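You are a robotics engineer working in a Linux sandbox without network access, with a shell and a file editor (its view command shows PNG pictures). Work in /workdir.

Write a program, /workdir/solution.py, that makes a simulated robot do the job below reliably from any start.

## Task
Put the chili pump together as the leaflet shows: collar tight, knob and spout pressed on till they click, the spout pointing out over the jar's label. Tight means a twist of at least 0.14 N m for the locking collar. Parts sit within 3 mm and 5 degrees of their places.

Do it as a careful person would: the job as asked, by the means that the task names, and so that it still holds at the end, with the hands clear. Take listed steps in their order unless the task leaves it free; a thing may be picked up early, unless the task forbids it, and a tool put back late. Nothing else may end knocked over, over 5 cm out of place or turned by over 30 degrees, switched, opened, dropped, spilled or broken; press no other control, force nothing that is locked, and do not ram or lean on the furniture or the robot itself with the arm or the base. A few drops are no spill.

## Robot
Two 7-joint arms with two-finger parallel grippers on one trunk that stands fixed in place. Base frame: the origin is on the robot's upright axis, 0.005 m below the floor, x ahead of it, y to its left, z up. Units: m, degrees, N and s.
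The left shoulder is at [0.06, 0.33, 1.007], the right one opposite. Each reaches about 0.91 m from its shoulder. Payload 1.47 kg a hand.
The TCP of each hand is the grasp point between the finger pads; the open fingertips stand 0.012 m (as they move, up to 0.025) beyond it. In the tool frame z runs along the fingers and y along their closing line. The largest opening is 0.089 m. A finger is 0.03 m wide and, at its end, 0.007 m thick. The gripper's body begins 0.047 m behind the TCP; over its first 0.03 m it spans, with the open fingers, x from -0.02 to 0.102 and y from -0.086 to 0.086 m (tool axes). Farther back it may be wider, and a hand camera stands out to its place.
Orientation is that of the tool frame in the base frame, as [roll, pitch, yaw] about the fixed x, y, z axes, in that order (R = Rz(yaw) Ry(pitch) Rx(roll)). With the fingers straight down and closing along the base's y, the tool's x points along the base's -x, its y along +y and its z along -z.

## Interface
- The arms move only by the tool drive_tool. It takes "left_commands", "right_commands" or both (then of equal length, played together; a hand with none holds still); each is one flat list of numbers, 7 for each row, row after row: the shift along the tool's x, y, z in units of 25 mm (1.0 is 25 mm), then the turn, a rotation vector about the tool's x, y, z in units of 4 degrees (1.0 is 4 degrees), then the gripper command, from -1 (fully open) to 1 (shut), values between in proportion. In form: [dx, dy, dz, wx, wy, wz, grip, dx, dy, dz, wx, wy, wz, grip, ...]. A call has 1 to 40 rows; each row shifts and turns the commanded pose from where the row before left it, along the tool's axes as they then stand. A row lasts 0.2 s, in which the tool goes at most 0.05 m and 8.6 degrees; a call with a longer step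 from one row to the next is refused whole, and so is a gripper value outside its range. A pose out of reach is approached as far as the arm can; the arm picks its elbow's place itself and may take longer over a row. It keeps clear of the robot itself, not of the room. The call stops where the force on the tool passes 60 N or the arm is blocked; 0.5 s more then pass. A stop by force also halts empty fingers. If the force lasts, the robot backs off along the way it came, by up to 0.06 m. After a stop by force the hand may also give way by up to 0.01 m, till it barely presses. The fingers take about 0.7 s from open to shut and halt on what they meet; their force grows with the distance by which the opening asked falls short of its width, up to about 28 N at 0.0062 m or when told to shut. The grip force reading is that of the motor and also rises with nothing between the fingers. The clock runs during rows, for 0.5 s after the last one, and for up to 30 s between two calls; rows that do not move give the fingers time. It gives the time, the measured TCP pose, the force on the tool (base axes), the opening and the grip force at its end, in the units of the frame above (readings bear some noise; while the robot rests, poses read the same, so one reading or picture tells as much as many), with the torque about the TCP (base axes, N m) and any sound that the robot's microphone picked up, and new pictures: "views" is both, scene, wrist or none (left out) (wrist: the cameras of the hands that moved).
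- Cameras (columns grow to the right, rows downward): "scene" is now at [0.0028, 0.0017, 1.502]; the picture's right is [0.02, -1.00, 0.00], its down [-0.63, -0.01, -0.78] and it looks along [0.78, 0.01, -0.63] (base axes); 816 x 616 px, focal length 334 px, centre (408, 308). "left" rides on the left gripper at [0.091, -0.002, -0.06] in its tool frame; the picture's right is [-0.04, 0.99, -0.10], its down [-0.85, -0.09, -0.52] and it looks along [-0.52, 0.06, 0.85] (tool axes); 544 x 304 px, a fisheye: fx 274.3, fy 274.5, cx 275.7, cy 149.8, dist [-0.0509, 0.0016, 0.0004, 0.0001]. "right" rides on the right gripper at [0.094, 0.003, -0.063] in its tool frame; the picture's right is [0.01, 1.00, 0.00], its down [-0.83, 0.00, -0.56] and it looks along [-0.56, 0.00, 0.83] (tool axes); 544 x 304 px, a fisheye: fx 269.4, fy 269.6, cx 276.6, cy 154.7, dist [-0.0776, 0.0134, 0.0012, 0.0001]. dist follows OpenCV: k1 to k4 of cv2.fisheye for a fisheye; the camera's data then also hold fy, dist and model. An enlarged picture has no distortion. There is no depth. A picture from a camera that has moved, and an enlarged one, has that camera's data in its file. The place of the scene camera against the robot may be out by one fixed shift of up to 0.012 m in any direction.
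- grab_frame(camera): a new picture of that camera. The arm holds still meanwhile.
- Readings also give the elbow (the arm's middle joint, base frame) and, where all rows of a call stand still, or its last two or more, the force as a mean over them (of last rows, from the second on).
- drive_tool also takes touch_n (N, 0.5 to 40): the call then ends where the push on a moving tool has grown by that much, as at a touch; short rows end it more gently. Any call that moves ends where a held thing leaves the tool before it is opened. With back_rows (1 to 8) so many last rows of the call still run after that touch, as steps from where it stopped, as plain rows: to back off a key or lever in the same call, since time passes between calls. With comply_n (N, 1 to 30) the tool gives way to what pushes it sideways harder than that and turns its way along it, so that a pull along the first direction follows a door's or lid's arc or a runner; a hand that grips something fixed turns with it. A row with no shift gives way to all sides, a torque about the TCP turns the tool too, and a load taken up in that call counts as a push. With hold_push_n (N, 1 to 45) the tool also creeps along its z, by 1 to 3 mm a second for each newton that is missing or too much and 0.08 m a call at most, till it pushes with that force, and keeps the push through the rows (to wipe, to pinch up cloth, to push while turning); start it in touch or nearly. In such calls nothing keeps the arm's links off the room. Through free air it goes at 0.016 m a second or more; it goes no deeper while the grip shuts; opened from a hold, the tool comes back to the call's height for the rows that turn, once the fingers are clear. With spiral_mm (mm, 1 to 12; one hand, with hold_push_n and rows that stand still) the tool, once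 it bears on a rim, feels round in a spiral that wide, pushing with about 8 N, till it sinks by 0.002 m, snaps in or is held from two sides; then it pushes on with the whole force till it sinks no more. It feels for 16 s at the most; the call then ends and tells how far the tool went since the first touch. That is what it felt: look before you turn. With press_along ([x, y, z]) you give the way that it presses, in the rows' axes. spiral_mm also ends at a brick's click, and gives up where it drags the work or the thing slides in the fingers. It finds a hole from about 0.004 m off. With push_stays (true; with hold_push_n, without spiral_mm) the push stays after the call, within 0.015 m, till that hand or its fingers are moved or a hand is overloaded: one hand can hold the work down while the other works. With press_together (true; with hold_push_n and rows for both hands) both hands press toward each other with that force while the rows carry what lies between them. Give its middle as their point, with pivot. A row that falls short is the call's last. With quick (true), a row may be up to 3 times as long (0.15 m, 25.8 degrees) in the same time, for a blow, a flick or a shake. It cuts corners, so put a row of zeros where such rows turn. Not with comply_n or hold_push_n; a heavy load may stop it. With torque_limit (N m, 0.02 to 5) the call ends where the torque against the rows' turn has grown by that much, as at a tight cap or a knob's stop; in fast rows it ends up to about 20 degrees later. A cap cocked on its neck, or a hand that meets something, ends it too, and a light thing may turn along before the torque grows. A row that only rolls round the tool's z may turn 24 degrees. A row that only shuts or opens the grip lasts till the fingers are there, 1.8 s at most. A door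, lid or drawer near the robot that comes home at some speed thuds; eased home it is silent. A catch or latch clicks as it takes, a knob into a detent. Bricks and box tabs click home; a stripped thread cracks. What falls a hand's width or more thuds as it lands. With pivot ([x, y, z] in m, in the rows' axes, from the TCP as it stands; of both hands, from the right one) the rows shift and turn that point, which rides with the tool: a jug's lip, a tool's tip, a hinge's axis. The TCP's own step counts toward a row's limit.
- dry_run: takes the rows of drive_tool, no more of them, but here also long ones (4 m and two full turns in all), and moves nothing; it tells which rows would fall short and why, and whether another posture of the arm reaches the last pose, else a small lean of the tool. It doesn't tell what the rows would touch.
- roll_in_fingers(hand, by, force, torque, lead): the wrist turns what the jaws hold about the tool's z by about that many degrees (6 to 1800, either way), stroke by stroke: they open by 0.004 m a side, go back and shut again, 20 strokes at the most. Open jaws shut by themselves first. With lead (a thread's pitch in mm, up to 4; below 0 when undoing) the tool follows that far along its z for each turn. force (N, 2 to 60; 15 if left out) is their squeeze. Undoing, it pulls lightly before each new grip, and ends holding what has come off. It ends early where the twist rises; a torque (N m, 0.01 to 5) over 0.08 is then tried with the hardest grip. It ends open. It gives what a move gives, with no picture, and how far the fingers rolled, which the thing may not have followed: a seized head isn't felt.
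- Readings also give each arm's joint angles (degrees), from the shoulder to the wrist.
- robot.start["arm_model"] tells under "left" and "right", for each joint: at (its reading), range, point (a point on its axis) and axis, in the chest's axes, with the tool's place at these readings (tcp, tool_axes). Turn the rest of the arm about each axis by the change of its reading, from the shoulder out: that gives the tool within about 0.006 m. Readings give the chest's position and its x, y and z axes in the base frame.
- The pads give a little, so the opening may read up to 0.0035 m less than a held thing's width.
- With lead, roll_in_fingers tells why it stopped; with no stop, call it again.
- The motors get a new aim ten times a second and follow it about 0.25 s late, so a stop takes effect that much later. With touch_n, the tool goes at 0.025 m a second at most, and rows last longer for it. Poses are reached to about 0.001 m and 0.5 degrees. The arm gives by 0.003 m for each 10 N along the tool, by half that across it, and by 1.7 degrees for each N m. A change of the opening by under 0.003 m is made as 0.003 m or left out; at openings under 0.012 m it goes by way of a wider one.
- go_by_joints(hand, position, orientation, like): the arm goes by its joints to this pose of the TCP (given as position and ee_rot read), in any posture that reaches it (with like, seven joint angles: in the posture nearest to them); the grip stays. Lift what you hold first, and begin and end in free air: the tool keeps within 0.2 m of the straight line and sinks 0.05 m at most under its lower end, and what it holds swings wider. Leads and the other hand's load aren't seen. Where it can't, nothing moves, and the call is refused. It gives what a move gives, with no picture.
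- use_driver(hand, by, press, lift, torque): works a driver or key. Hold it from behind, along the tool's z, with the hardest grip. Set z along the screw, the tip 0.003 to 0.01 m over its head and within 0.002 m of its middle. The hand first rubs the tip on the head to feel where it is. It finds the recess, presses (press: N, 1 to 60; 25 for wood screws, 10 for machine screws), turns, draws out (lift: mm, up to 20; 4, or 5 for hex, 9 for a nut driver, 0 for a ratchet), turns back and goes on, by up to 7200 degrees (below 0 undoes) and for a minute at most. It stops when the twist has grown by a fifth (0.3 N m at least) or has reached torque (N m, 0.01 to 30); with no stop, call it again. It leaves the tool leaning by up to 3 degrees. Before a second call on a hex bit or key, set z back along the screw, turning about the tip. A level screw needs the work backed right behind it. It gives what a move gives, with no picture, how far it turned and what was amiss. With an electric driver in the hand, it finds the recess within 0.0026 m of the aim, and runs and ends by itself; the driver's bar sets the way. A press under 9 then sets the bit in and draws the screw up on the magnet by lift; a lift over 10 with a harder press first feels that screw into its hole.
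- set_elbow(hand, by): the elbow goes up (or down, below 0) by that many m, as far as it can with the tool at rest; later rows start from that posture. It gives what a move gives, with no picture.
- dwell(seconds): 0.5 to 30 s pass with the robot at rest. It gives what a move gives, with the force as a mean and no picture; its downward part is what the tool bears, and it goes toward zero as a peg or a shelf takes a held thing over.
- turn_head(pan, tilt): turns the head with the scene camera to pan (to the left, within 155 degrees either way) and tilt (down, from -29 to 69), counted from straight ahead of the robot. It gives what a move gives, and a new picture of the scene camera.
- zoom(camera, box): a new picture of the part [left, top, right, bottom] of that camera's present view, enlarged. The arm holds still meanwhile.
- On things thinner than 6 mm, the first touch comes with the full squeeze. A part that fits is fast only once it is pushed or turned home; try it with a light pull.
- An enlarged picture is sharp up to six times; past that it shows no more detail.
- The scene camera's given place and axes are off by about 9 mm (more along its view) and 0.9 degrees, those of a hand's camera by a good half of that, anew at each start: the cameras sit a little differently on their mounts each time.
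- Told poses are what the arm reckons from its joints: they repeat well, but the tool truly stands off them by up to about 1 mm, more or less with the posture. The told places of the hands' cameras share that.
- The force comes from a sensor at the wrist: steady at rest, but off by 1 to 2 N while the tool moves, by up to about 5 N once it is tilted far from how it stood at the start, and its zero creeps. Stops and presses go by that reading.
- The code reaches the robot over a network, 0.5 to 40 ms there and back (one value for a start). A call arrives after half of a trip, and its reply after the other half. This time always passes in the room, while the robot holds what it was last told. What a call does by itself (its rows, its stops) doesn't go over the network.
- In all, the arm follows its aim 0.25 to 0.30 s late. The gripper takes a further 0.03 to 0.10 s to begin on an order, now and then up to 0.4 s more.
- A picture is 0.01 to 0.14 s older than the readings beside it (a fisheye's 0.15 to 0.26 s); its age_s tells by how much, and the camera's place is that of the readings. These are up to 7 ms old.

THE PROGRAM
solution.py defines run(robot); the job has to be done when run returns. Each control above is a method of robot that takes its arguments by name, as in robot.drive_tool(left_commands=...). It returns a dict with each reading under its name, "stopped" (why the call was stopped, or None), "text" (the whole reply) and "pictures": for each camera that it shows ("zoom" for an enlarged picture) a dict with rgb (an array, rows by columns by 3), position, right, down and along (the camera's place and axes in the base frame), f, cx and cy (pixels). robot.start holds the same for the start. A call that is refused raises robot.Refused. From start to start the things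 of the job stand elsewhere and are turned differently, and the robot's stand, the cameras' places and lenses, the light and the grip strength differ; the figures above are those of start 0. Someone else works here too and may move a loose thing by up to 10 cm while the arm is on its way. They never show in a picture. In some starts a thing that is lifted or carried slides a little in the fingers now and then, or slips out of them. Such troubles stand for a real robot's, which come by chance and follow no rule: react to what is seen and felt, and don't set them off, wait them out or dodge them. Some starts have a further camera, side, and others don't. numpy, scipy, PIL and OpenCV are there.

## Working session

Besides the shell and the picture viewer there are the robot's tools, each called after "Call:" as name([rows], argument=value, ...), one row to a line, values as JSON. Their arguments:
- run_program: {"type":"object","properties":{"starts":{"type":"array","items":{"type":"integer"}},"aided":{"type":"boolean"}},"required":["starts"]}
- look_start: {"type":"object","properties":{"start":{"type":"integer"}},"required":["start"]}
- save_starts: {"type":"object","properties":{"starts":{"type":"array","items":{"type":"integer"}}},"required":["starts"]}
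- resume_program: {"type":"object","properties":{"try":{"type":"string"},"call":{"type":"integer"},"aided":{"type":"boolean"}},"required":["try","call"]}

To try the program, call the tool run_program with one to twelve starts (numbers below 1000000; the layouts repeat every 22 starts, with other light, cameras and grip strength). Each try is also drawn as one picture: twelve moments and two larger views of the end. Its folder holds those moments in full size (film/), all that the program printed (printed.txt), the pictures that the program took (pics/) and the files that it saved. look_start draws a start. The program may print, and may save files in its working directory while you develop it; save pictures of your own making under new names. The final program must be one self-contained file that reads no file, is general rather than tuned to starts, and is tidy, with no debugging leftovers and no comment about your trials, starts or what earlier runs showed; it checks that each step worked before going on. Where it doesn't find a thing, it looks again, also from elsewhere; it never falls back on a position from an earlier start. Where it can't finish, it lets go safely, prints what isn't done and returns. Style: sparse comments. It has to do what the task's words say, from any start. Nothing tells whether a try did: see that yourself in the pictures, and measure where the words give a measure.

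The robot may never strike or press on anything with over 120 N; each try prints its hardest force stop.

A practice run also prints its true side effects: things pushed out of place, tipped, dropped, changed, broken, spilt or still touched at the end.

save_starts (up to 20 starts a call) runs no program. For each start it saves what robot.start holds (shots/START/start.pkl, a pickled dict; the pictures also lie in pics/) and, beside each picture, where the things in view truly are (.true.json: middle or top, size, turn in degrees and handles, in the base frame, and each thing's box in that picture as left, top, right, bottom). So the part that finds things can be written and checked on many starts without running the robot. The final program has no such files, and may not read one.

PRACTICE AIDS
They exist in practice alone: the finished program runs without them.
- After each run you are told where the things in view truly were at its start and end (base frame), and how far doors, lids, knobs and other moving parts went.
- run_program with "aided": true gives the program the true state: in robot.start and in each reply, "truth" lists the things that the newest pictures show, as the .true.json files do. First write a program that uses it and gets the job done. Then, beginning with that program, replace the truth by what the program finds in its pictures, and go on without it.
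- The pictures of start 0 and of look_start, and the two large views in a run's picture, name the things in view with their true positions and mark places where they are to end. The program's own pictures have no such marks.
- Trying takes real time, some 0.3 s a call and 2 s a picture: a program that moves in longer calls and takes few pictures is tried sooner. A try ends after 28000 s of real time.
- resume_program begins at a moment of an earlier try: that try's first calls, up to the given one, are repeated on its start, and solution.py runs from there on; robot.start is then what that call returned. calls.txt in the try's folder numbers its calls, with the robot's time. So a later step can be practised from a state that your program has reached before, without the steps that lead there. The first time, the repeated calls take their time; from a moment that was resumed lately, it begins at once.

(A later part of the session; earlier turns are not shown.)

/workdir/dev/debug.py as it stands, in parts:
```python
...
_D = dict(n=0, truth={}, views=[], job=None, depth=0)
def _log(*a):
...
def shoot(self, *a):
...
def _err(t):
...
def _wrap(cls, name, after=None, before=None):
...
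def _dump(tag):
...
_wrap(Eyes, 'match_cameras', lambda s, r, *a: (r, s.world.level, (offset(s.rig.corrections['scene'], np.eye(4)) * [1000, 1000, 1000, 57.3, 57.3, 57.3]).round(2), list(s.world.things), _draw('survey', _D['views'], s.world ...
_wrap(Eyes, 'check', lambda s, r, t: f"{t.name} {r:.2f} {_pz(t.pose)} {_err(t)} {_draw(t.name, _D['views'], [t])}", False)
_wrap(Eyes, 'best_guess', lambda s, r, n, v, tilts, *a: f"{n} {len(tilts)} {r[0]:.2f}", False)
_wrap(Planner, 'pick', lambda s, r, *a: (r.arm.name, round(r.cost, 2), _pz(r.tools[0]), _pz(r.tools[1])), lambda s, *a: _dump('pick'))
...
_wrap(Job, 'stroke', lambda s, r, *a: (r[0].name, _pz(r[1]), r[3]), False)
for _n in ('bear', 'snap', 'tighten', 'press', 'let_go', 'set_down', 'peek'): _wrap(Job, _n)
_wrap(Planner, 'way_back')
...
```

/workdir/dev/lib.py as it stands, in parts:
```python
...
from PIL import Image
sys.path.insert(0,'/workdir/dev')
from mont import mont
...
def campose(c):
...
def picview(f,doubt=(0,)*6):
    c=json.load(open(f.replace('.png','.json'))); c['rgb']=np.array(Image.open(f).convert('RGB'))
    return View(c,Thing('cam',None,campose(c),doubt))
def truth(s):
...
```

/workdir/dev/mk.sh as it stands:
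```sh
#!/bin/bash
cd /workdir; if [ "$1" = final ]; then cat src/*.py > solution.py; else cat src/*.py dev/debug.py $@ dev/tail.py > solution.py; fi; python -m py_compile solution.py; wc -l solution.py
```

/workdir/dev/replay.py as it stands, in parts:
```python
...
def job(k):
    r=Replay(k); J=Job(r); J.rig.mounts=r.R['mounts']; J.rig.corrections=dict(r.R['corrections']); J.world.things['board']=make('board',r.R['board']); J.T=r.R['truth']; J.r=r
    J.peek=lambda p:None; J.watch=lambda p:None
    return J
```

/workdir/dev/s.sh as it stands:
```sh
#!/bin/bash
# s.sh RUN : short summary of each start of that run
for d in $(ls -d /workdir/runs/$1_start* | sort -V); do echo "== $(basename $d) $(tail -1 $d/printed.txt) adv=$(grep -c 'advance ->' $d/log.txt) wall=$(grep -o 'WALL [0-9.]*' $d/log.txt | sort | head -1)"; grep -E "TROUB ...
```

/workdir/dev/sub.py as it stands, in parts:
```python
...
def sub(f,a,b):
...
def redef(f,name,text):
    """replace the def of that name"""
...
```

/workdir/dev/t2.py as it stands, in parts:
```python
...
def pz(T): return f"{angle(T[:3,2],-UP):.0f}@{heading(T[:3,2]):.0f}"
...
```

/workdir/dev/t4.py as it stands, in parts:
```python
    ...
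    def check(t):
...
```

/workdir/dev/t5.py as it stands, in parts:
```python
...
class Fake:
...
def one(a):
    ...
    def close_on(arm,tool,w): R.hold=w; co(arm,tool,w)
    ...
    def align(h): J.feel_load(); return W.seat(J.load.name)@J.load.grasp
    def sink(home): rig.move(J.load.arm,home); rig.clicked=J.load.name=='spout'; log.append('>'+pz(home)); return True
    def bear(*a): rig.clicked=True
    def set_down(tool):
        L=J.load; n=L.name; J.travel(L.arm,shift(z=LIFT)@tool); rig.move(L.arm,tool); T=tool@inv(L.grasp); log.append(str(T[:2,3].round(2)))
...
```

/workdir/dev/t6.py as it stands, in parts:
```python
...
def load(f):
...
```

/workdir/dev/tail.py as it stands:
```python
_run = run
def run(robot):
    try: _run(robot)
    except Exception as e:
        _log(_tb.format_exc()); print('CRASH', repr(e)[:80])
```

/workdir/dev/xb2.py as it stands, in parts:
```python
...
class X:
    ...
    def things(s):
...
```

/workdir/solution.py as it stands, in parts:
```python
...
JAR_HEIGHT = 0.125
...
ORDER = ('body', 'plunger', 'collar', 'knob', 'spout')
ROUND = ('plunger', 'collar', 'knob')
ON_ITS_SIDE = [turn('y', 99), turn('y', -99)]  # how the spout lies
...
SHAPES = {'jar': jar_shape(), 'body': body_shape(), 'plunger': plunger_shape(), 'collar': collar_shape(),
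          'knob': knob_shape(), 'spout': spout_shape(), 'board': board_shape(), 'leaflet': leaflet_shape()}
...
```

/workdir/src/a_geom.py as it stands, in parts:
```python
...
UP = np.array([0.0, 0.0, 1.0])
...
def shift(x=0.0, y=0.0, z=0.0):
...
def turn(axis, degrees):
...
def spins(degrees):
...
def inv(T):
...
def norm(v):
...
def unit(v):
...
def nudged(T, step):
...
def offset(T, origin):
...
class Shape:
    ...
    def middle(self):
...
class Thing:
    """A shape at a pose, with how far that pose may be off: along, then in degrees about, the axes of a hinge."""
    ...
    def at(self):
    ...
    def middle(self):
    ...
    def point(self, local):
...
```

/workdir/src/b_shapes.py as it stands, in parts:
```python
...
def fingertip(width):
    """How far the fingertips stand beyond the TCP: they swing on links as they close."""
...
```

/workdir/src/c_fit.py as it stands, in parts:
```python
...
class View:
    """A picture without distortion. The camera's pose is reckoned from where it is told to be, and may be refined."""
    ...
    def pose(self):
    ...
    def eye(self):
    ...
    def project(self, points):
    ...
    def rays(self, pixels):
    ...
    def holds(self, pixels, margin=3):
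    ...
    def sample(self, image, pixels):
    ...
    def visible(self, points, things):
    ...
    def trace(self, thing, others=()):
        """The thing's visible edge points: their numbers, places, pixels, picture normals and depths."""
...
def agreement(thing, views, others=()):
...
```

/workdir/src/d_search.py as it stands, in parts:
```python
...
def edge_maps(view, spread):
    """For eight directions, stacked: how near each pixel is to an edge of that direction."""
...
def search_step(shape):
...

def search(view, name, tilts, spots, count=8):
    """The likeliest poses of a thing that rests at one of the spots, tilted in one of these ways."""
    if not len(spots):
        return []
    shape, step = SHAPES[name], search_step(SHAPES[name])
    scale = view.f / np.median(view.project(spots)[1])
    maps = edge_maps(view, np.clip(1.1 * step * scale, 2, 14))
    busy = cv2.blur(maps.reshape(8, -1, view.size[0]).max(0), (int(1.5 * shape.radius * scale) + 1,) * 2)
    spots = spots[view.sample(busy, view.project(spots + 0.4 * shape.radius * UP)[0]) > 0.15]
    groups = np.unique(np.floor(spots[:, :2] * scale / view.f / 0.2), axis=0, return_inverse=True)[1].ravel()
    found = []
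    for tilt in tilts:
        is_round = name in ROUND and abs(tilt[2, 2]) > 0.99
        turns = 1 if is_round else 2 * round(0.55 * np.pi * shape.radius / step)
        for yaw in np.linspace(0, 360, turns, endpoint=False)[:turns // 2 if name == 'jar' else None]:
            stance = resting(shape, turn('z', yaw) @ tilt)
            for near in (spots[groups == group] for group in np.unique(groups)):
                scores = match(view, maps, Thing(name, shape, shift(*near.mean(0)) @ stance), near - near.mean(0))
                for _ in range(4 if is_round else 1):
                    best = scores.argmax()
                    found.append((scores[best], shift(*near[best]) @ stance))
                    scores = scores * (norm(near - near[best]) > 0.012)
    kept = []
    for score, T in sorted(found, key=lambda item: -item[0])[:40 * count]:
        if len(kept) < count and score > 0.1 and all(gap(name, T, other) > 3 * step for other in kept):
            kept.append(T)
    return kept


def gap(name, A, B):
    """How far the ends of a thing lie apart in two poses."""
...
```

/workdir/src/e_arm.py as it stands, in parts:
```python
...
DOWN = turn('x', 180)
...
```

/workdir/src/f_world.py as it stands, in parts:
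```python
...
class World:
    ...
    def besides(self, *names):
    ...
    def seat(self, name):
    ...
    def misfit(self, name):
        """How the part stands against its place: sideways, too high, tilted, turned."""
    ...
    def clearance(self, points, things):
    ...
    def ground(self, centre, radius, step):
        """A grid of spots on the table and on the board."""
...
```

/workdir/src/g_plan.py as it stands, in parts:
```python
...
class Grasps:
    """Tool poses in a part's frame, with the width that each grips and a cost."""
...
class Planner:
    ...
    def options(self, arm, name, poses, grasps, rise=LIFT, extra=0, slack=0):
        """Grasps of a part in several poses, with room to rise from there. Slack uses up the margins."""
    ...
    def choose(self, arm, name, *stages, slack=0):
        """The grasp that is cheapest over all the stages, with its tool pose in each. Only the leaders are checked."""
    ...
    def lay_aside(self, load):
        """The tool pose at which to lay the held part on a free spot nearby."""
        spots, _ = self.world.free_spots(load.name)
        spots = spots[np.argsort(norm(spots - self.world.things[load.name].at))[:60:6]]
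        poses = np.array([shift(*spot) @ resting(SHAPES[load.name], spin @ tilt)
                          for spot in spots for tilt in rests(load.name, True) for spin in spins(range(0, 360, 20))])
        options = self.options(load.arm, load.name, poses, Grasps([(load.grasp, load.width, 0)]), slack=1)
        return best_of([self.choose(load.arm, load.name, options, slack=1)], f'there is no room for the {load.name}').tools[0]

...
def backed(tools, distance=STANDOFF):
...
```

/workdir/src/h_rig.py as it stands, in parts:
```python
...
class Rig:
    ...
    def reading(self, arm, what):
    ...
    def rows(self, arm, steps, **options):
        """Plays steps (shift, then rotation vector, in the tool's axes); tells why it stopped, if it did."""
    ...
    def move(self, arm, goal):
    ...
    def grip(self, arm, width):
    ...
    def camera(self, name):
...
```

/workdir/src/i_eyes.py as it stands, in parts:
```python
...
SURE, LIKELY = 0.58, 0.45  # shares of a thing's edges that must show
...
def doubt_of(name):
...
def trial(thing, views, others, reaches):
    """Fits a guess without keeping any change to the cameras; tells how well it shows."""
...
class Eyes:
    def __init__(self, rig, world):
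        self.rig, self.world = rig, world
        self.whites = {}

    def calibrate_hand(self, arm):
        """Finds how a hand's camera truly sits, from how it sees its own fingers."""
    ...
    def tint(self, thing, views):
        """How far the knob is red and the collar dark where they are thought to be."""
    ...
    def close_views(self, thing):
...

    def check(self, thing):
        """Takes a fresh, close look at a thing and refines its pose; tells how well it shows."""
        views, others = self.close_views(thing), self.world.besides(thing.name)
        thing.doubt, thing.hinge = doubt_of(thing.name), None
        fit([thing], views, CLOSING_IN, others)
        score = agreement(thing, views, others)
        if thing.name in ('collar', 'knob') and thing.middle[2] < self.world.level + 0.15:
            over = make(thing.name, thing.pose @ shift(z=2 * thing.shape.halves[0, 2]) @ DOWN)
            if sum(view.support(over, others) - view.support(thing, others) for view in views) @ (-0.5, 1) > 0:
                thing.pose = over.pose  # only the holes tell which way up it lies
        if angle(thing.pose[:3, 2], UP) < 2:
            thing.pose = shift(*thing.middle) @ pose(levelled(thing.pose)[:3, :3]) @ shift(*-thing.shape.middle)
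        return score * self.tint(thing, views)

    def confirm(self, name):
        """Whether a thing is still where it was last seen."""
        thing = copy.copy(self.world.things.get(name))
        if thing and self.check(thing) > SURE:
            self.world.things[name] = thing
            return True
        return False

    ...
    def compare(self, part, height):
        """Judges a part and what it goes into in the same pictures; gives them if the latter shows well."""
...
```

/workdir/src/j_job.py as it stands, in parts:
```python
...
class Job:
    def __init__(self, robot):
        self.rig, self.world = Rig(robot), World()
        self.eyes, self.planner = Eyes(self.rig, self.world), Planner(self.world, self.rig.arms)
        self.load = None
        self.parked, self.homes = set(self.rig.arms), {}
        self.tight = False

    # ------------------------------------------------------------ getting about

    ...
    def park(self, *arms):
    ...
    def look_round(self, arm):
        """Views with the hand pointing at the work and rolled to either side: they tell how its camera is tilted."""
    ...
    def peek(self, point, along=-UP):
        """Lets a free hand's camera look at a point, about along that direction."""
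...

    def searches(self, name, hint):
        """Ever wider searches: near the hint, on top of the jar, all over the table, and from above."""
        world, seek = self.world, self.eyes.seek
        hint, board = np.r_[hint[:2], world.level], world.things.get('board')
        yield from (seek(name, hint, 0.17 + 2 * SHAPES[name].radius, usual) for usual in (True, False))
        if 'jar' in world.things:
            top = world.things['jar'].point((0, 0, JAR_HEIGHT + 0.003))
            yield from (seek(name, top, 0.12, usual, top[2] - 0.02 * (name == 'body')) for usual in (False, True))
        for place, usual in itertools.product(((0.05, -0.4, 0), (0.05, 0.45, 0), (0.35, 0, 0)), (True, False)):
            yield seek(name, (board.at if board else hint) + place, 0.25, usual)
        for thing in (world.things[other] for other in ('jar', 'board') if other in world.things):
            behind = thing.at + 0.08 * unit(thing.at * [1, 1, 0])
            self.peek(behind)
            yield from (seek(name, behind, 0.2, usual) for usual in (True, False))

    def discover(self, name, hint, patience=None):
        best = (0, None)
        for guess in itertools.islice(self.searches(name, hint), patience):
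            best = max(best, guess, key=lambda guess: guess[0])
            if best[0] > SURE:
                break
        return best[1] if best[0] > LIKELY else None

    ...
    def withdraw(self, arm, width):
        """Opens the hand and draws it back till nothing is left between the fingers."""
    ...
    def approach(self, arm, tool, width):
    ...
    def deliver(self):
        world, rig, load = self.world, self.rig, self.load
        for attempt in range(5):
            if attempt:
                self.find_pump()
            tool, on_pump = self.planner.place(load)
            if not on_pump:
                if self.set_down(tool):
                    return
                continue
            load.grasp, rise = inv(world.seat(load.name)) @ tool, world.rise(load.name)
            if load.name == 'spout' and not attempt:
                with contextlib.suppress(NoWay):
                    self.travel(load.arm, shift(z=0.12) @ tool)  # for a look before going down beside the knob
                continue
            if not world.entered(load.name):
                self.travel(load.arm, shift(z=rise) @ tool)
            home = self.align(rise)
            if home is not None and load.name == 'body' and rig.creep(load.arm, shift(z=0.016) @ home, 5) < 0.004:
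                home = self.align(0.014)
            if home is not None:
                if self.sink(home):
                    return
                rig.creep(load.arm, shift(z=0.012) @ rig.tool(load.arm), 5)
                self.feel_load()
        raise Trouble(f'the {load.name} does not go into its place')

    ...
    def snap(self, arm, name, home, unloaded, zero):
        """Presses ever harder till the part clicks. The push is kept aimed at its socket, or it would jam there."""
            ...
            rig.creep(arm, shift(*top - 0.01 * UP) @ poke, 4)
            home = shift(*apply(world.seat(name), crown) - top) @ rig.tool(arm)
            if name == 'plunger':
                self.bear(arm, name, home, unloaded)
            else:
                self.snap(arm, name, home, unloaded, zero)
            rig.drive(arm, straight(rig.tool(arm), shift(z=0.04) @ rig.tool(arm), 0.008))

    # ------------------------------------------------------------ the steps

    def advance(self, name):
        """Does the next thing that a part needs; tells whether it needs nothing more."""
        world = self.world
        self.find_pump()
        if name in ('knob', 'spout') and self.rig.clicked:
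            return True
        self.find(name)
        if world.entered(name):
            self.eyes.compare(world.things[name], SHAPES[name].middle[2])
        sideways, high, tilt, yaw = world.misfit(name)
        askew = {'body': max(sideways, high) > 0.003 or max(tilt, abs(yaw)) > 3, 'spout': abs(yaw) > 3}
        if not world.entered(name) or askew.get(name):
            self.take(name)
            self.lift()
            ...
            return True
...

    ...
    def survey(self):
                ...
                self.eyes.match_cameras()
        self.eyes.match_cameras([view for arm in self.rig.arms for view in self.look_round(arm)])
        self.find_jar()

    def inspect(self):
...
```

View /workdir/view/a.png

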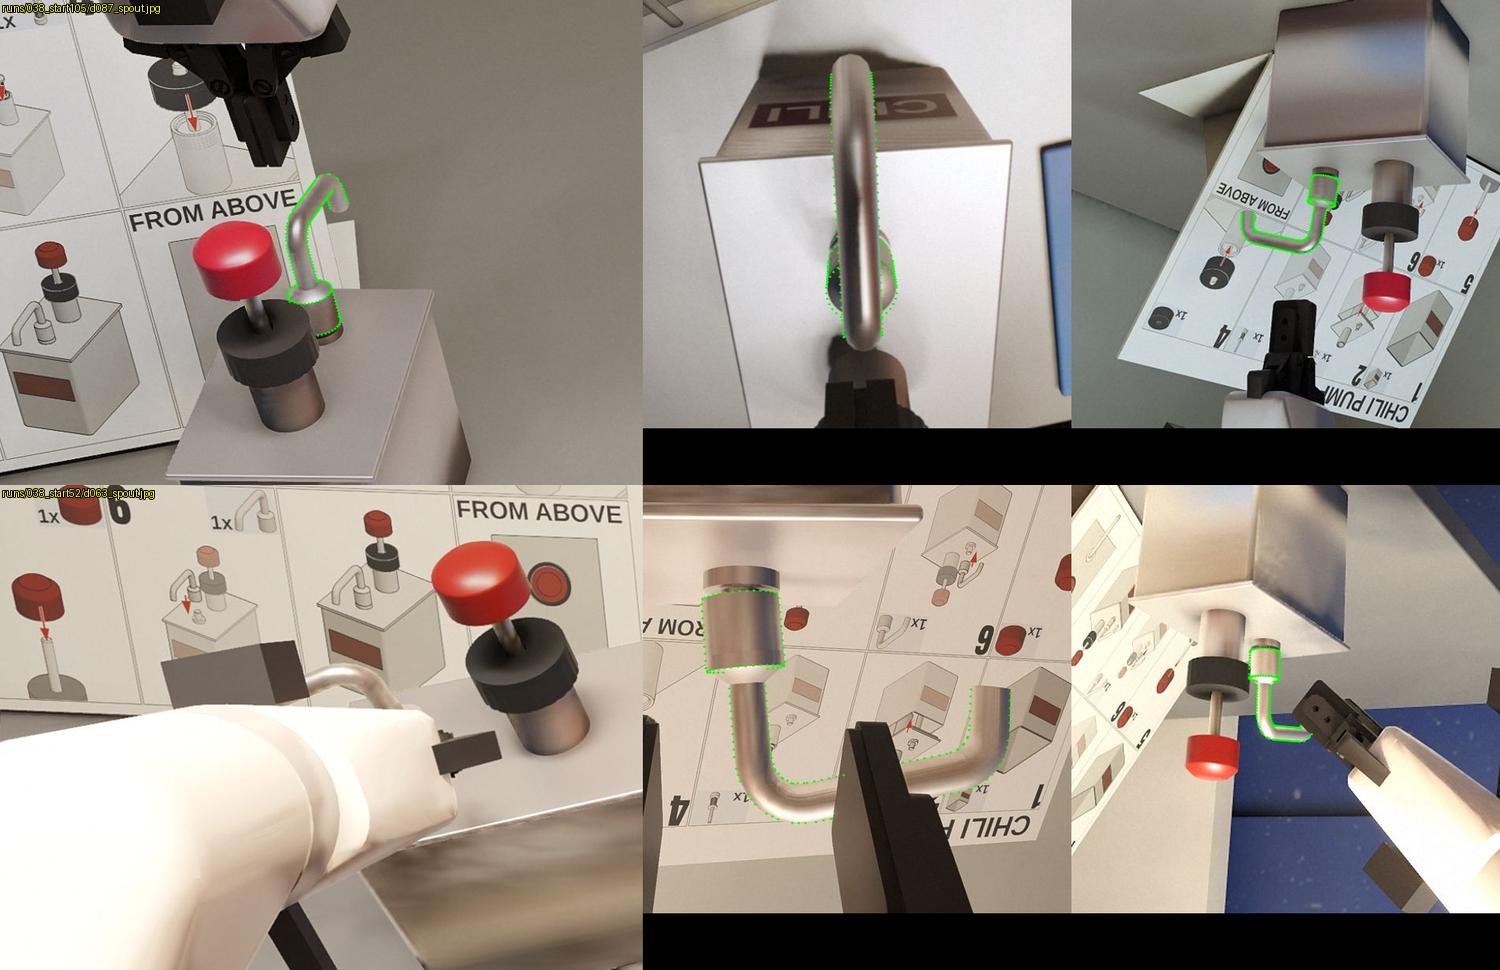

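```bash
cd /workdir; cat > /tmp/e.py <<'EOF'
import sys; sys.path.insert(0,'/workdir/dev')
from sub import *
sub('j_', """    # ------------------------------------------------------------ the steps
""", '''    def straddle(self):
        """Grips the spout's bend from above, which keeps it aimed, and presses on its shoulder; tells whether a hand can."""
        world, rig, planner, part = self.world, self.rig, self.planner, self.world.things['spout']
        grasps = Grasps([(shift(z=0.027) @ turn('x', lean) @ shift(y=0.00025 * lean) @ spin @ DOWN @ shift(z=-fingertip(0.01)),
                          0.01, abs(lean - 20) / 30) for lean in range(-15, 56, 5) for spin in spins((90, -90))])
        best = min((planner.choose(arm, 'spout', planner.options(arm, 'spout', world.seat('spout')[None], grasps, 0)) for arm in rig.arms),
                   key=lambda choice: choice.cost)
        self.straddles += 1
        if not best.arm or self.straddles > 3:
            return False
        arm, grasp = best.arm, inv(world.seat('spout')) @ best.tools[0]
        self.approach(arm, best.tools[0], best.width)
        if self.eyes.compare(part, 0.03):
            unloaded, home = rig.reading(arm, 'force'), world.seat('spout') @ grasp
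            astride = nudged(home, 0.6 * offset(part.pose @ grasp, home))
            rig.move(arm, backed(astride, 0.045))
            self.close_on(arm, astride, best.width)
            rig.move(arm, shift(z=(astride - home)[2, 3]) @ home)
            self.bear(arm, 'spout', home, unloaded)
            self.withdraw(arm, best.width)
        return True

    # ------------------------------------------------------------ the steps
''')
sub('j_', "        self.tight = False\n\n", "        self.tight, self.straddles = False, 0\n\n")
sub('j_', """            self.eyes.compare(world.things[name], SHAPES[name].middle[2])
        sideways""", """            self.eyes.compare(world.things[name], SHAPES[name].middle[2])
            if name == 'spout' and abs(world.misfit(name)[3]) < 20 and self.straddle():
                return False
        sideways""")
sub('j_', "if load.name == 'spout' and not attempt:", "if load.name == 'spout' and not attempt and world.misfit('spout')[0] > 0.02:")
sub('/workdir/dev/debug.py', "for _n in ('bear', ", "for _n in ('bear', 'straddle', ")
sub('/workdir/dev/lib.py', "View(c,Thing('cam',None,campose(c),doubt))", "View(c,campose(c),Thing('cam',None,np.eye(4),doubt))")
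sub('/workdir/dev/replay.py', "J.watch=lambda p:None", "J.watch=lambda p:None; J.look_round=lambda a:[]")
sub('/workdir/dev/t5.py', "rig.clicked=J.load.name=='spout'; ", "")
sub('/workdir/dev/t5.py', "    def bear(*a): rig.clicked=True\n", "    def bear(arm,n,h,*a): rig.clicked=True; log.append('B'+arm.name[0]+pz(h))\n    def snap(arm,n,h,*a): rig.clicked=True; log.append('POKE'+arm.name[0]+pz(h))\n    J.snap=snap\n")
EOF
python /tmp/e.py; cd dev; time P="spout" timeout 570 python t5.py 2>&1 | cut -c1-200
```

```text
 0 |sp r10@57 [0.64 0.01] l29@30 >70@-64 Bl5@-154 19s
 1 |sp r3@-5 [0.64 0.01] l29@30 >70@-26 Bl15@-116 19s
 2 |sp r8@73 [ 0.65 -0.38] r31@-105 [ 0.7  -0.41] TOP r9@90 [ 0.69 -0.03] l29@15 >70@-40 Bl20@51 52s
 3 |sp r6@66 [ 0.61 -0.16] l29@0 >70@-80 Bl0@-145 25s
 4 |sp r22@81 [ 0.72 -0.06] l29@0 >70@-43 Bl10@47 17s
 5 |sp r30@78 [ 0.65 -0.35] TOP r29@90 >70@-8 Bl20@81 23s
 6 |sp r41@121 >60@42 Bl20@-63 6s
 7 |sp r15@105 [ 0.66 -0.43] r49@-90 >50@45 Bl20@-45 21s
 8 |sp l49@-90 >50@17 Bl20@-74 2s
 9 |sp r1@152 [ 0.67 -0.43] r31@-105 [ 0.71 -0.45] TOP r1@-75 [ 0.68 -0.1 ] l29@-75 >70@-60 Bl20@29 32s
10 |sp r10@130 [ 0.66 -0.43] r31@-105 [ 0.67 -0.31] TOP r29@-120 >70@66 Bl5@-23 30s
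11 |sp r2@-46 [ 0.72 -0.14] r49@75 >50@126 Br20@36 21s
12 |sp r2@-66 [ 0.71 -0.32] r29@-75 >70@63 Bl20@-27 16s
13 |sp r16@78 [ 0.61 -0.09] l29@30 >70@-53 Bl10@-143 23s
14 |sp r2@72 [0.62 0.04] l29@60 >70@-28 POKEl14@0 17s
15 |sp r8@50 [ 0.73 -0.17] l49@-0 >50@-98 Bl10@-7 15s
16 |sp r31@-15 [ 0.64 -0.09] r21@-75 [ 0.75 -0.35] TOP r15@-10 [ 0.77 -0.39] r29@-60 >70@70 Bl5@-17 54s
17 |sp l17@56 [0.63 0.48] l49@-45 >50@-89 Bl5@-179 24s
18 |sp r21@24 [ 0.67 -0.01] l29@30 >70@-93 Bl5@-0 16s
19 |sp r33@24 [ 0.69 -0.3 ] TOP r49@-90 >50@27 Bl10@-64 29s
21 |sp l39@-72 >60@-22 Bl20@-112 3s
real	4m9.151s
user	7m13.686s
sys	0m26.632s
```

```bash
cd /workdir; for d in $(ls -d runs/0[23]*_start* | sort -V); do [ -f $d/log.txt ] && grep -E "left the tool|leaves|not in the fingers" $d/log.txt | sed -E "s/ +/ /g; s/, /,/g; s/F \[.* w / w /" | cut -c1-150 | sed "s|^|$(basename $d)|"; done | head -50
```

```text
028_start21 446.0 . r 38 [0.662,0.0186,1.0152] [-179.9,-29.5,48.8]  w 0.0 heard: thud stopped in row 23 (right hand): the held thing left the tool
028_start21 446.0 TROUBLE in travel the knob is not in the fingers
034_start3 539.2 . r 23 [0.5833,-0.2436,0.8501] [-177.3,-2.3,29.9]  w 0.0 stopped in row 13 (right hand): the held thing left the tool
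034_start3 539.2 TROUBLE in travel the spout is not in the fingers
034_start3 623.5 . r 40 [0.5909,-0.3432,0.8695] [-142.9,16.3,5.3]  w 0.0 stopped in row 17 (right hand): the held thing left the tool
034_start3 623.5 TROUBLE in travel the spout is not in the fingers
034_start4 218.1 . l 6 {'hold_push_n': 8,'spiral_mm': 3} [0.7058,0.1339,0.9499] [179.8,-39.7,-42.5]  w 0.0 the left tool went since the first touch: [0.0037,-0.
034_start4 220.5 TROUBLE in sink the body is not in the fingers
036_start10 417.2 . l 33 [0.6604,-0.0354,0.9276] [-180.0,-20.0,-13.6]  w 0.0 heard: thud stopped in row 14 (left hand): the held thing left the tool
036_start10 417.2 TROUBLE in travel the knob is not in the fingers
036_start10 665.5 . r 10 [0.7311,-0.3197,0.8118] [179.8,1.3,59.9]  w 0.0 stopped in row 10 (right hand): the held thing left the tool
036_start10 665.5 TROUBLE in travel the spout is not in the fingers
036_start13 111.2 . r 40 [0.6053,-0.1064,0.9642] [-179.9,0.2,92.7]  w 0.0 stopped in row 8 (right hand): the held thing left the tool
036_start13 111.2 TROUBLE in travel the body is not in the fingers
036_start13 487.9 . r 28 [0.5972,-0.171,0.9] [179.8,-0.1,11.3]  w 0.0 heard: thud stopped in row 10 (right hand): the held thing left the tool
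036_start13 487.9 TROUBLE in travel the knob is not in the fingers
036_start13 691.5 . l 40 [0.5939,-0.0619,1.02] [160.4,-21.0,53.5]  w 0.0 heard: thud,thud stopped in row 24 (left hand): the held thing left the tool
036_start13 691.5 TROUBLE in travel the spout is not in the fingers
037_start6 622.7 . r 6 [0.6935,-0.2327,0.8013] [-176.2,-28.9,72.5]  w 0.0 stopped in row 5 (right hand): the held thing left the tool
037_start6 622.7 TROUBLE in look_at_load the spout is not in the fingers
037_start6 671.7 . r 40 [0.6626,0.0054,1.0042] [-134.8,-11.3,-41.9]  w 0.0 heard: thud stopped in row 29 (right hand): the held thing left the tool
037_start6 671.7 TROUBLE in travel the spout is not in the fingers
037_start6 745.2 . r 36 [0.6305,-0.2633,0.8552] [128.8,-10.2,2.8]  w 0.0 stopped in row 5 (right hand): the held thing left the tool
037_start6 745.2 TROUBLE in travel the spout is not in the fingers
037_start12 438.9 . l 30 [0.7142,0.0127,0.9283] [179.8,-30.1,-25.4]  w 0.0 heard: thud stopped in row 13 (left hand): the held thing left the tool
037_start12 438.9 TROUBLE in travel the knob is not in the fingers
037_start19 189.4 . l 27 [0.7029,0.1746,1.0564] [-179.8,-10.2,28.7]  w 0.0 stopped in row 22 (left hand): the held thing left the tool
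037_start19 189.4 TROUBLE in travel the body is not in the fingers
037_start20 625.5 . r 25 [0.6434,-0.4102,0.8281] [-173.2,-58.5,54.8]  w 0.0 stopped in row 22 (right hand): the held thing left the tool
037_start20 625.5 TROUBLE in travel the spout is not in the fingers
037_start21 489.1 . l 6 [0.6436,-0.2427,0.8002] [-178.4,-39.1,-74.0]  w 0.0 stopped in row 5 (left hand): the held thing left the tool
037_start21 489.1 TROUBLE in look_at_load the spout is not in the fingers
037_start35 613.9 . l 6 [0.5836,-0.097,0.8119] [-175.0,-28.4,30.0]  w 0.0 stopped in row 6 (left hand): the held thing left the tool
037_start35 613.9 TROUBLE in look_at_load the spout is not in the fingers
038_start24 588.1 . r 6 [0.6456,-0.3894,0.8126] [-175.9,31.4,76.8]  w 0.0 stopped in row 6 (right hand): the held thing left the tool
038_start24 588.1 TROUBLE in look_at_load the spout is not in the fingers
038_start24 657.9 . r 40 [0.6766,-0.3764,0.8197] [130.0,0.4,-4.7]  w 0.0 stopped in row 24 (right hand): the held thing left the tool
038_start24 657.9 TROUBLE in travel the spout is not in the fingers
038_start24 759.4 . r 33 [0.6943,-0.376,0.8525] [-173.9,2.7,-99.9]  w 0.0 stopped in row 13 (right hand): the held thing left the tool
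038_start24 759.4 TROUBLE in travel the spout is not in the fingers
038_start24 868.2 . l 6 [0.6328,-0.0345,0.8193] [178.8,-28.7,-59.9]  w 0.0 stopped in row 5 (left hand): the held thing left the tool
038_start24 868.2 TROUBLE in look_at_load the spout is not in the fingers
038_start49 130.6 . l 40 [0.6727,0.0401,1.0236] [-179.8,-19.7,-86.7]  w 0.0 stopped in row 11 (left hand): the held thing left the tool
038_start49 130.6 TROUBLE in travel the body is not in the fingers
038_start101 521.7 . r 6 [0.6089,-0.3354,0.8026] [-164.8,-1.2,-12.0]  w 0.0 stopped in row 6 (right hand): the held thing left the tool
038_start101 521.7 TROUBLE in look_at_load the spout is not in the fingers
038_start101 578.9 . r 24 [0.6012,-0.0938,0.8389] [-165.7,0.0,31.5]  w 0.0 stopped in row 19 (right hand): the held thing left the tool
038_start101 578.9 TROUBLE in travel the spout is not in the fingers
038_start101 684.6 . l 10 [0.6472,0.0751,0.9789] [-179.7,12.3,39.3]  w 0.0 heard: thud stopped in row 6 (left hand): the held thing left the tool
038_start101 684.6 TROUBLE in travel the spout is not in the fingers
```

```bash
cd /workdir; dev/s.sh 038 12 | sed -n '/start10[67]/,$p' | head -40; ls runs | awk -F_ '{print $1}' | uniq -c | tail -15 | tr '\n' ' '
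```

```text
== 038_start106 The pump is put together. adv=16 wall=
 767.8 TROUBLE in advance the grip is not as wide as the part
 843.0 NOWAY w090
 843.0 TROUBLE in travel there is no clear way
 843.0 TROUBLE in advance the jar was not found
1008.8 NOWAY w103
1008.8 TROUBLE in travel there is no clear way
== 038_start107 The pump is put together. adv=15 wall=WALL 0.044
 483.3 TROUBLE in advance the grip is not as wide as the part
 764.7 NOWAY w085
 764.7 TROUBLE in travel there is no clear way
 764.7 NOWAY w085
 764.7 TROUBLE in travel there is no clear way
      1 027       1 028       1 029       1 030       1 031       1 032       1 033       8 034       1 035      12 036      12 037      12 038       2 039       1 040       1 041 
```

```bash
cd /workdir; cat > /tmp/e.py <<'EOF'
import sys; sys.path.insert(0,'/workdir/dev')
from sub import *
redef('i_', 'rests', '''
def rests(name, oddness=0):
    """The ways in which a thing may be tilted as it lies: the usual ones (0), also rarer ones (1), or any (2)."""
    usual = ON_ITS_SIDE if name == 'spout' else [np.eye(4)]
    if not oddness or name not in ORDER:
        return usual
    if oddness == 2:
        return [turn('y', tilt) @ spin for tilt in range(10, 180, 20)
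                for spin in spins(np.linspace(0, 360, 1 if name in ROUND else round(18 * np.sin(np.radians(tilt))), endpoint=False))]
    if name == 'spout':
        return usual + [np.eye(4)] + [turn('y', b) @ turn('z', a) for a in (-20, 20) for b in (-115, -80, 80, 115)]
    if name == 'body':
        return usual + [turn(axis, s * a) for axis in 'xy' for s in (-1, 1) for a in (20, 42, 62, 80)]
    return usual + [turn('y', a) for a in ((25, 75, 90, 105) if name == 'plunger' else (22, 90, 160, 180))]
''')
sub('i_', """        self.whites = {}
""", """        self.whites = {}
        self.backdrop, self.first_seen = [], {}  # views and poses from before anything was moved
""")
redef('i_', 'score', '''
    def remember(self):
        self.backdrop = [view for y in (-0.45, 0.45, 0) for view in self.rig.shoot(self.world.focus + (0, y, 0), 0.26)]
        self.first_seen = {name: thing.pose for name, thing in self.world.things.items()}

    def earlier(self, view):
        """The view as it was before anything was moved; blank where that is not known."""
        old = copy.copy(view)
        old.rgb, old.blurs = np.full_like(view.rgb, 128), {}
        points = view.eye + 0.6 * view.rays(np.indices(view.size).T)
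        for kept in self.backdrop:
            if norm(kept.eye - view.eye) < 0.004:
                pixels = kept.project(points)[0]
                np.copyto(old.rgb, kept.sample(kept.rgb, pixels), where=kept.holds(pixels)[..., None])
        return old

    def believe(self, thing, views):
        """How well a guess shows, less if it is sunk, afloat, mostly hidden, or made of edges that were always there."""
        others = self.world.besides(thing.name)
        solid = [other for other in others if other.name in ('jar', 'body', 'board', 'leaflet', *self.world.fitted)]
        amiss = abs(self.world.clearance(thing.point(thing.shape.points), solid).min())
        shown = sum(len(view.trace(thing, others)[0]) for view in views) / len(thing.shape.edges)
        score = agreement(thing, views, others)
        if gap(thing.name, self.first_seen.get(thing.name, thing.pose), thing.pose) > 0.015 and thing.name in ORDER:
            score -= 0.6 * max(agreement(thing, self.backdrop, others) - 0.15, 0)
        return score * self.tint(thing, views) * np.clip(1.5 - amiss / 0.012, 0, 1) * min(shown / 0.9, 1)
''')
redef('i_', 'best_guess', '''
    def best_guess(self, name, views, oddness, centre, radius, height=None):
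        world, best, step = self.world, (0, None), search_step(SHAPES[name])
        spots, lift = world.ground(centre, radius, step), 0.4 * SHAPES[name].radius * UP
        if height is not None:
            spots[:, 2] = height
        for view in views:
            in_sight = view.visible(spots + lift, world.besides(name, 'board') if height is None else ()) - lift
            for T in search(view, name, rests(name, oddness), in_sight, oddness and self.earlier(view), 8 * max(oddness, 1)):
                thing = Thing(name, SHAPES[name], T, doubt_of(name))
                trial(thing, views, world.besides(name), step * np.array([1.5, 1, 0.5, 0.25]))
                best = max(best, (self.believe(thing, views), thing), key=lambda guess: guess[0])
            if best[0] > SURE:
                break
        return best
''')
redef('i_', 'seek', '''
    def seek(self, name, centre, radius, oddness, height=None):
        """Searches fresh pictures around a point; gives the score and the best guess."""
        score, thing = self.best_guess(name, self.rig.shoot(centre, radius), oddness, centre, 1.4 * radius, height)
        if score < 0.33:
            return 0, None
        views = self.close_views(thing)
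        self.check(thing, views)
        return self.believe(thing, views), thing
''')
sub('i_', '''    def check(self, thing):
        """Takes a fresh, close look at a thing and refines its pose; tells how well it shows."""
        views, others = self.close_views(thing), self.world.besides(thing.name)
''', '''    def check(self, thing, views):
        """Refines a thing's pose in close views; tells how well it shows."""
        others = self.world.besides(thing.name)
''')
sub('i_', "if thing and self.check(thing) > SURE:", "if thing and self.check(thing, self.close_views(thing)) > SURE:")
sub('d_', '''def search(view, name, tilts, spots, count=8):
    """The likeliest poses of a thing that rests at one of the spots, tilted in one of these ways."""
''', '''def search(view, name, tilts, spots, earlier, count):
    """The likeliest poses of a thing that rests at one of the spots, tilted in one of these ways. Earlier edges count less."""
''')
sub('d_', """    maps = edge_maps(view, np.clip(1.1 * step * scale, 2, 14))
""", """    spread = np.clip(1.1 * step * scale, 2, 14)
    maps = edge_maps(view, spread)
    if earlier:
        maps *= 1 - 0.75 * np.clip(2 * edge_maps(earlier, spread), 0, 1) * (maps > 0)
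""")
sub('g_', "rests(load.name, True)", "rests(load.name)")
redef('j_', 'searches', '''
    def searches(self, name, hint):
        """Ever wider searches: near the hint, on and in the jar, all over the table, from above, and in any pose."""
        world, seek = self.world, self.eyes.seek
        hint, board, jar = np.r_[hint[:2], world.level], world.things['board'], world.things.get('jar')
        around = 0.17 + 2 * SHAPES[name].radius
        yield seek(name, hint, around, 0)
        for oddness in (1, 2):
            yield seek(name, hint, around, oddness)
            for height in ((0.125, 0.09, 0.055, 0.02) if name == 'body' else (0.128,)) if jar else ():
                yield seek(name, jar.point(JAR_HEIGHT * UP), 0.09 + SHAPES[name].radius / 2, oddness, jar.at[2] + height)
            for place in ((0.05, 0, 0), (0.05, -0.4, 0), (0.05, 0.45, 0), (0.35, 0, 0)):
                yield seek(name, board.at + place, 0.25, 2 - oddness)
            for thing in filter(None, (jar, board)):
                behind = thing.at + 0.08 * unit(thing.at * [1, 1, 0])
                self.peek(behind)
                yield seek(name, behind, 0.2, oddness)
            self.park(*self.rig.arms)
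''')
sub('j_', "            if best[0] > SURE:\n                break\n        return best[1] if", "            if best[0] > SURE + 0.05:\n                break\n        return best[1] if")
sub('j_', """for view in self.look_round(arm)])
""", """for view in self.look_round(arm)])
        self.eyes.remember()
""")
D='/workdir/dev/debug.py'
sub(D, "lambda s, r, t: f\"{t.name} {r:.2f}", "lambda s, r, t, v: f\"{t.name} {r:.2f}")
sub(D, """lambda s, r, n, v, tilts, *a: f"{n} {len(tilts)} {r[0]:.2f}", False)""", """lambda s, r, n, v, odd, *a: f"{n} odd{odd} {a[0].round(2)} h={a[2]} {r[0]:.2f} {r[1] and _err(r[1])} {_keep(s, r, n, v, odd, a)}", False)
_wrap(Eyes, 'seek', lambda s, r, n, *a: f"{r[0]:.2f} old {r[1] and agreement(r[1], s.backdrop, s.world.besides(n)) if s.backdrop else 0}"[:14], False)
def _keep(s, r, n, v, odd, a):
    tr = _D['truth'].get(n)
    if not s.backdrop or not tr or np.abs(tr['centre'] - a[0])[:2].max() > .7 * a[1] or (a[2] is None) != (tr['centre'][2] < s.world.level + .11): return ''
    def pack(v): return dict(rgb=cv2.imencode('.jpg', v.rgb, [1, 97])[1], f=v.f, cx=v.centre[0] + .5, cy=v.centre[1] + .5, pose=v.pose, name=v.camera.name)
    _D['n'] += 1
    _p.dump(dict(views=[pack(x) for x in v], backdrop=[pack(x) for x in s.backdrop], first=s.first_seen, whites=s.whites, args=(n, odd, *a), truth=tr), open(f"k{_D['n']:03d}.pkl", 'wb')); return _dump('seek')""")
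open('/workdir/dev/drop.py','w').write('''

# ======== dev: let parts fall on their way to the pump
_DROPS = dict(body=0, plunger=1, collar=1, knob=1, spout=1)
_travel = Job.travel; _drive = Rig.drive
def travel(self, arm, goal, *a):
    L = self.load
    _D['drop'] = bool(L and L.arm is arm and _DROPS[L.name] and norm(((goal @ inv(L.grasp)) - self.world.seat(L.name))[:2, 3]) < .01)
    try: return _travel(self, arm, goal, *a)
    finally: _D['drop'] = False
def drive(self, arm, tools, **k):
    if _D.get('drop'):
        j = _D['job']; L = j.load; _D['drop'] = False; _DROPS[L.name] -= 1
        rng = np.random.default_rng(int(self.state['time_s'] * 10)); z = (np.array(tools) @ inv(L.grasp))[:, 2, 3] - j.world.level
        n = rng.choice(np.r_[np.flatnonzero(z > .07), len(z) - 1][:-2 if (z > .07).sum() > 4 else None])
        _drive(self, arm, tools[:n + 1]); self.grip(arm, L.width + .006); self.rows(arm, np.zeros((5, 6))); self.grip(arm, 0); _log('DROPPED', L.name, z[n].round(3))
        return 'the held thing left the tool'
    return _drive(self, arm, tools, **k)
Job.travel, Rig.drive = travel, drive
''')
EOF
python /tmp/e.py; dev/mk.sh dev/drop.py; cat dev/t4.py | head -30
```

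```text
2324 solution.py
from replay import *
ks=[int(a) for a in sys.argv[1:]] or [k for k in range(22) if k!=20]
def one(k):
    J=job(k); t0=time.time(); J.eyes.match_cameras(); W=J.world; sc={}; chk=J.eyes.check
    def check(t):
        r=chk(t); sc.setdefault(t.name,[]).append('%.2f'%r); return r
    J.eyes.check=check; J.find_jar=lambda:0; J.survey(); jar=W.things['jar']; jar.pose=jar.pose@turn('z',180*(abs(wrap(heading(jar.pose[:3,0])-J.T['jar']['yaw']))>90)); out=f'{k:2} {time.time()-t0:3.0f}s lv{(W.level-J.T["jar"]["foot_top_z"][0])*1000:4.1f}'
    for n in ('body','jar','leaflet','plunger','collar','knob','spout'):
        t=W.things.get(n); e=''
        if t and n in J.T: p=t.point(t.shape.points); e='%.0f'%(1000*min(norm((p.min(0)+p.max(0))/2-J.T[n]['centre']),norm(t.middle-J.T[n]['centre'])))
        out+=f" | {n[:2]} {'/'.join(s[1:] for s in sc.get(n,[]))} {e if t else 'NONE'}"
    pickle.dump(dict(things={n:t.pose for n,t in W.things.items()},level=W.level,table=W.table,fitted=[]),open(f'../rec/w{k}.pkl','wb'))
    v=J.rig.zoom('scene',W.things['board'].at+(.12,.2,.03),.36); draw(v,W.besides()).save(f'../view/s{k}.png'); return out
import multiprocessing as mp
cv2.setNumThreads(1)
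with mp.Pool(2) as P:
    for o in P.imap(one,ks): print(o,flush=True)
grid([Image.open(f'../view/s{k}.png').crop((0,60,816,560)) for k in ks],4 if len(ks)>6 else 2,w=480 if len(ks)>6 else 816)
```

```bash
cd /workdir/dev; sed -i 's/def check(t):/def check(t,v):/; s/r=chk(t); sc/chk(t,v); r=J.eyes.believe(t,v); sc/' t4.py; cp -r ../rec /tmp/rec_bak; time timeout 570 python t4.py 2>&1 | tail -25 | cut -c1-200
```

```text
 0 109s lv-0.7 | bo .76 2 | ja .77 3 | le .61/.61  | pl .69 1 | co .47/.47 2 | kn .83 2 | sp .60/.59 5
 1  42s lv 0.8 | bo .80 2 | ja .82 1 | le .57/.57  | pl .78 2 | co .57/.57 1 | kn .58/.58 1 | sp .75 2
 2  44s lv-3.2 | bo .74 3 | ja .76 2 | le .55/.55  | pl .78 3 | co .97 2 | kn .89 2 | sp .84 2
 3  54s lv-1.6 | bo .74 2 | ja .74 1 | le .62/.62  | pl .79 2 | co .97 3 | kn .93 2 | sp .63/.63 5
 4  33s lv-0.5 | bo .76 2 | ja .74 1 | le .57/.57  | pl .70 3 | co .96 3 | kn .89 2 | sp .82 3
 5  34s lv 0.0 | bo .80 1 | ja .85 2 | le .58/.58  | pl .83 1 | co .96 1 | kn .87 1 | sp .72 7
 6  33s lv-1.6 | bo .77 2 | ja .75 2 | le .54/.54  | pl .74 1 | co .95 1 | kn .93 1 | sp .80 2
 7  41s lv 0.5 | bo .78 4 | ja .81 4 | le .59/.59  | pl .67 5 | co .41/.81 4 | kn .89 4 | sp .85 5
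 8  32s lv-3.0 | bo .82 1 | ja .78 2 | le .49/.49  | pl .79 1 | co .92 1 | kn .85 1 | sp .84 3
 9  33s lv-0.3 | bo .73 2 | ja .75 2 | le .60/.60  | pl .70 3 | co .97 3 | kn .93 2 | sp .84 2
10  32s lv-0.1 | bo .80 1 | ja .79 1 | le .60/.60  | pl .75 1 | co .94 1 | kn .90 1 | sp .68 6
11  35s lv 1.3 | bo .81 2 | ja .75 1 | le .63/.63  | pl .69 3 | co .92 1 | kn .89 1 | sp .79 1
12  30s lv-1.6 | bo .76 1 | ja .82 2 | le .50/.50  | pl .72 1 | co .97 1 | kn .77 0 | sp .81 2
13  50s lv 0.4 | bo .75 2 | ja .78 1 | le .60/.60  | pl .58/.58 3 | co .88 2 | kn .92 1 | sp .86 2
14  32s lv-2.4 | bo .78 2 | ja .78 1 | le .57/.57  | pl .83 2 | co .98 2 | kn .85 2 | sp .83 3
15  29s lv-1.9 | bo .81 1 | ja .82 1 | le .66  | pl .73 2 | co .96 1 | kn .89 1 | sp .73 4
16  46s lv-1.1 | bo .83 1 | ja .78 3 | le .53/.53  | pl .50/.52 1 | co .92 1 | kn .82 2 | sp .76 4
17  35s lv-1.3 | bo .73 1 | ja .74 2 | le .52/.52  | pl .71 1 | co .94 1 | kn .83 2 | sp .88 3
18  88s lv 1.0 | bo .75 2 | ja .79 2 | le .55/.55  | pl .79 3 | co .95 2 | kn .86 1 | sp .76 2
19  33s lv-2.7 | bo .77 2 | ja .80 3 | le .55/.55  | pl .75 1 | co .97 2 | kn .89 2 | sp .72 4
21  34s lv-1.8 | bo .82 1 | ja .81 2 | le .55/.55  | pl .72 1 | co .96 1 | kn .83 2 | sp .86 2
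real	7m46.356s
user	14m56.839s
sys	0m5.897s
```

```bash
cd /workdir; sed -i 's|min(shown / 0.9, 1)|min(shown / 0.7, 1)|' src/i_eyes.py; dev/mk.sh dev/drop.py
```

```text
2324 solution.py
```

Call:
run_program(starts=[100], aided=true)

```text
start 100: the program ran to its end; ended at 864 s after 655 calls; force stops 0; side effects: none; picture: runs/042_start100/film.png
truly, at the start (base frame, m): pump jar middle [0.653, 0.182, 0.808], turned -117.0 degrees; pump body middle [0.616, -0.024, 0.837], turned 81.0 degrees; pump plunger middle [0.671, -0.123, 0.806], turned 18.0 degrees; locking collar middle [0.59, -0.161, 0.765], turned -81.0 degrees; plunger knob middle [0.74, -0.09, 0.757], turned -1.0 degrees; pump spout middle [0.748, -0.234, 0.754], turned -6.0 degrees
truly, at the end (base frame, m): pump jar middle [0.656, 0.181, 0.808], turned -117.0 degrees; pump body middle [0.656, 0.181, 0.844], turned -117.0 degrees; pump plunger middle [0.679, 0.17, 0.925], turned 46.0 degrees; locking collar middle [0.678, 0.17, 0.92], turned -97.0 degrees; plunger knob middle [0.679, 0.17, 0.974], turned 13.0 degrees; pump spout middle [0.598, 0.211, 0.911], turned -117.0 degrees
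The pump is put together.
```

```bash
cd /workdir; grep -E "DROPPED|best_guess|seek ->|TROUBLE|NOWAY|peek" runs/042_start100/log.txt | sed -n '16,$p' | sed -E 's/ +/ /g' | cut -c1-150; awk '/ snap $| straddle $/{f=1} f{print} /advance ->/{f=0}' runs/042_start100/log.txt | sed -E "s/ +/ /g; s/, /,/g; s/hold_push_n/hp/; s/'//g" | cut -c1-170; python dev/errs.py '042*'
```

```text
 201.8 best_guess -> body odd0 [0.65 0.18 0.75] h=None 0.72 err [-0.8 -0.4 0.5] true yaw -117.0 tilt 0 w020 3.9s
 201.8 seek -> 0.81 old 0.216 4.2s
 237.7 DROPPED plunger 0.209
 237.7 TROUBLE in travel the plunger is not in the fingers
 247.9 best_guess -> plunger odd0 [0.67 0.13 0.75] h=None 0.23 err [ 285.6 -180.8 -128.3] true yaw 45.0 tilt 0 1.8s
 247.9 seek -> 0.00 old None 1.8s
 247.9 best_guess -> plunger odd1 [0.67 0.13 0.75] h=None 0.25 err [ 278.9 -176.2 -126.9] true yaw 45.0 tilt 0 13.5s
 247.9 seek -> 0.00 old None 13.5s
 247.9 best_guess -> plunger odd1 [0.65 0.18 0.87] h=0.87331245871584 0.78 err [ 0.3 -0.3 1. ] true yaw 45.0 tilt 0 w029 3.1s
 247.9 seek -> 0.81 old 0.052 3.3s
 339.4 DROPPED collar 0.152
 339.4 TROUBLE in travel the collar is not in the fingers
 353.6 best_guess -> collar odd0 [ 0.62 -0.04 0.75] h=None 0.96 err [1.1 0.4 0.2] true yaw -75.0 tilt 0 w044 0.8s
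 353.6 seek -> 0.97 old 0.138 1.1s
 593.5 DROPPED knob 0.265
 593.5 TROUBLE in travel the knob is not in the fingers
 716.9 DROPPED spout 0.143
 716.9 TROUBLE in travel the spout is not in the fingers
 730.1 best_guess -> spout odd0 [0.62 0.08 0.74] h=None 0.80 err [-0.3 -0.3 0.5] true yaw 40.0 tilt 99 w083 3.0s
 730.1 seek -> 0.83 old 0.062 3.2s
 602.0 snap 
 604.9 . l 12 {hp: 8} [0.6898,0.1693,1.0131] [-179.8,-7.2,0.1] F [0.0,0.4,8.2] M [-0.02,0.1,-0.02] w 0.0
 607.9 . l 12 {hp: 16} [0.6908,0.1689,1.013] [-179.9,-7.5,0.1] F [-1.5,1.1,15.9] M [0.01,0.22,-0.03] w 0.0
 610.8 . l 12 {hp: 24} [0.6908,0.1689,1.0129] [180.0,-7.9,0.1] F [-2.7,1.8,24.1] M [0.02,0.34,-0.04] w 0.0
 613.8 . l 12 {hp: 31} [0.6902,0.1692,1.0117] [179.8,-8.3,0.1] F [-2.3,1.3,31.5] M [0.01,0.39,-0.03] w 0.0 heard: snap
 615.5 . l 6 {hp: np.float64(1.2)} [0.6867,0.1706,1.0124] [-179.8,-7.0,0.1] F [1.2,-0.7,2.6] M [-0.04,0.01,-0.01] w 0.0
 617.5 . l 7 [0.6862,0.1707,1.0499] [-179.7,-6.8,0.1] F [-0.2,0.3,0.1] M [-0.04,-0.03,-0.01] w 0.0
 617.5 advance -> (knob,False,array([0.0004,0.0016,1.3386,0. ])) 1.1s
042_start100 29 mean [ 0.4  0.2 -0.9] p90 1.9 [0.29,-5.18,10.9,-0.08,-0.29,-0.09] [2.82,1.32,13.36,0.04,-0.46,0.33]
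```

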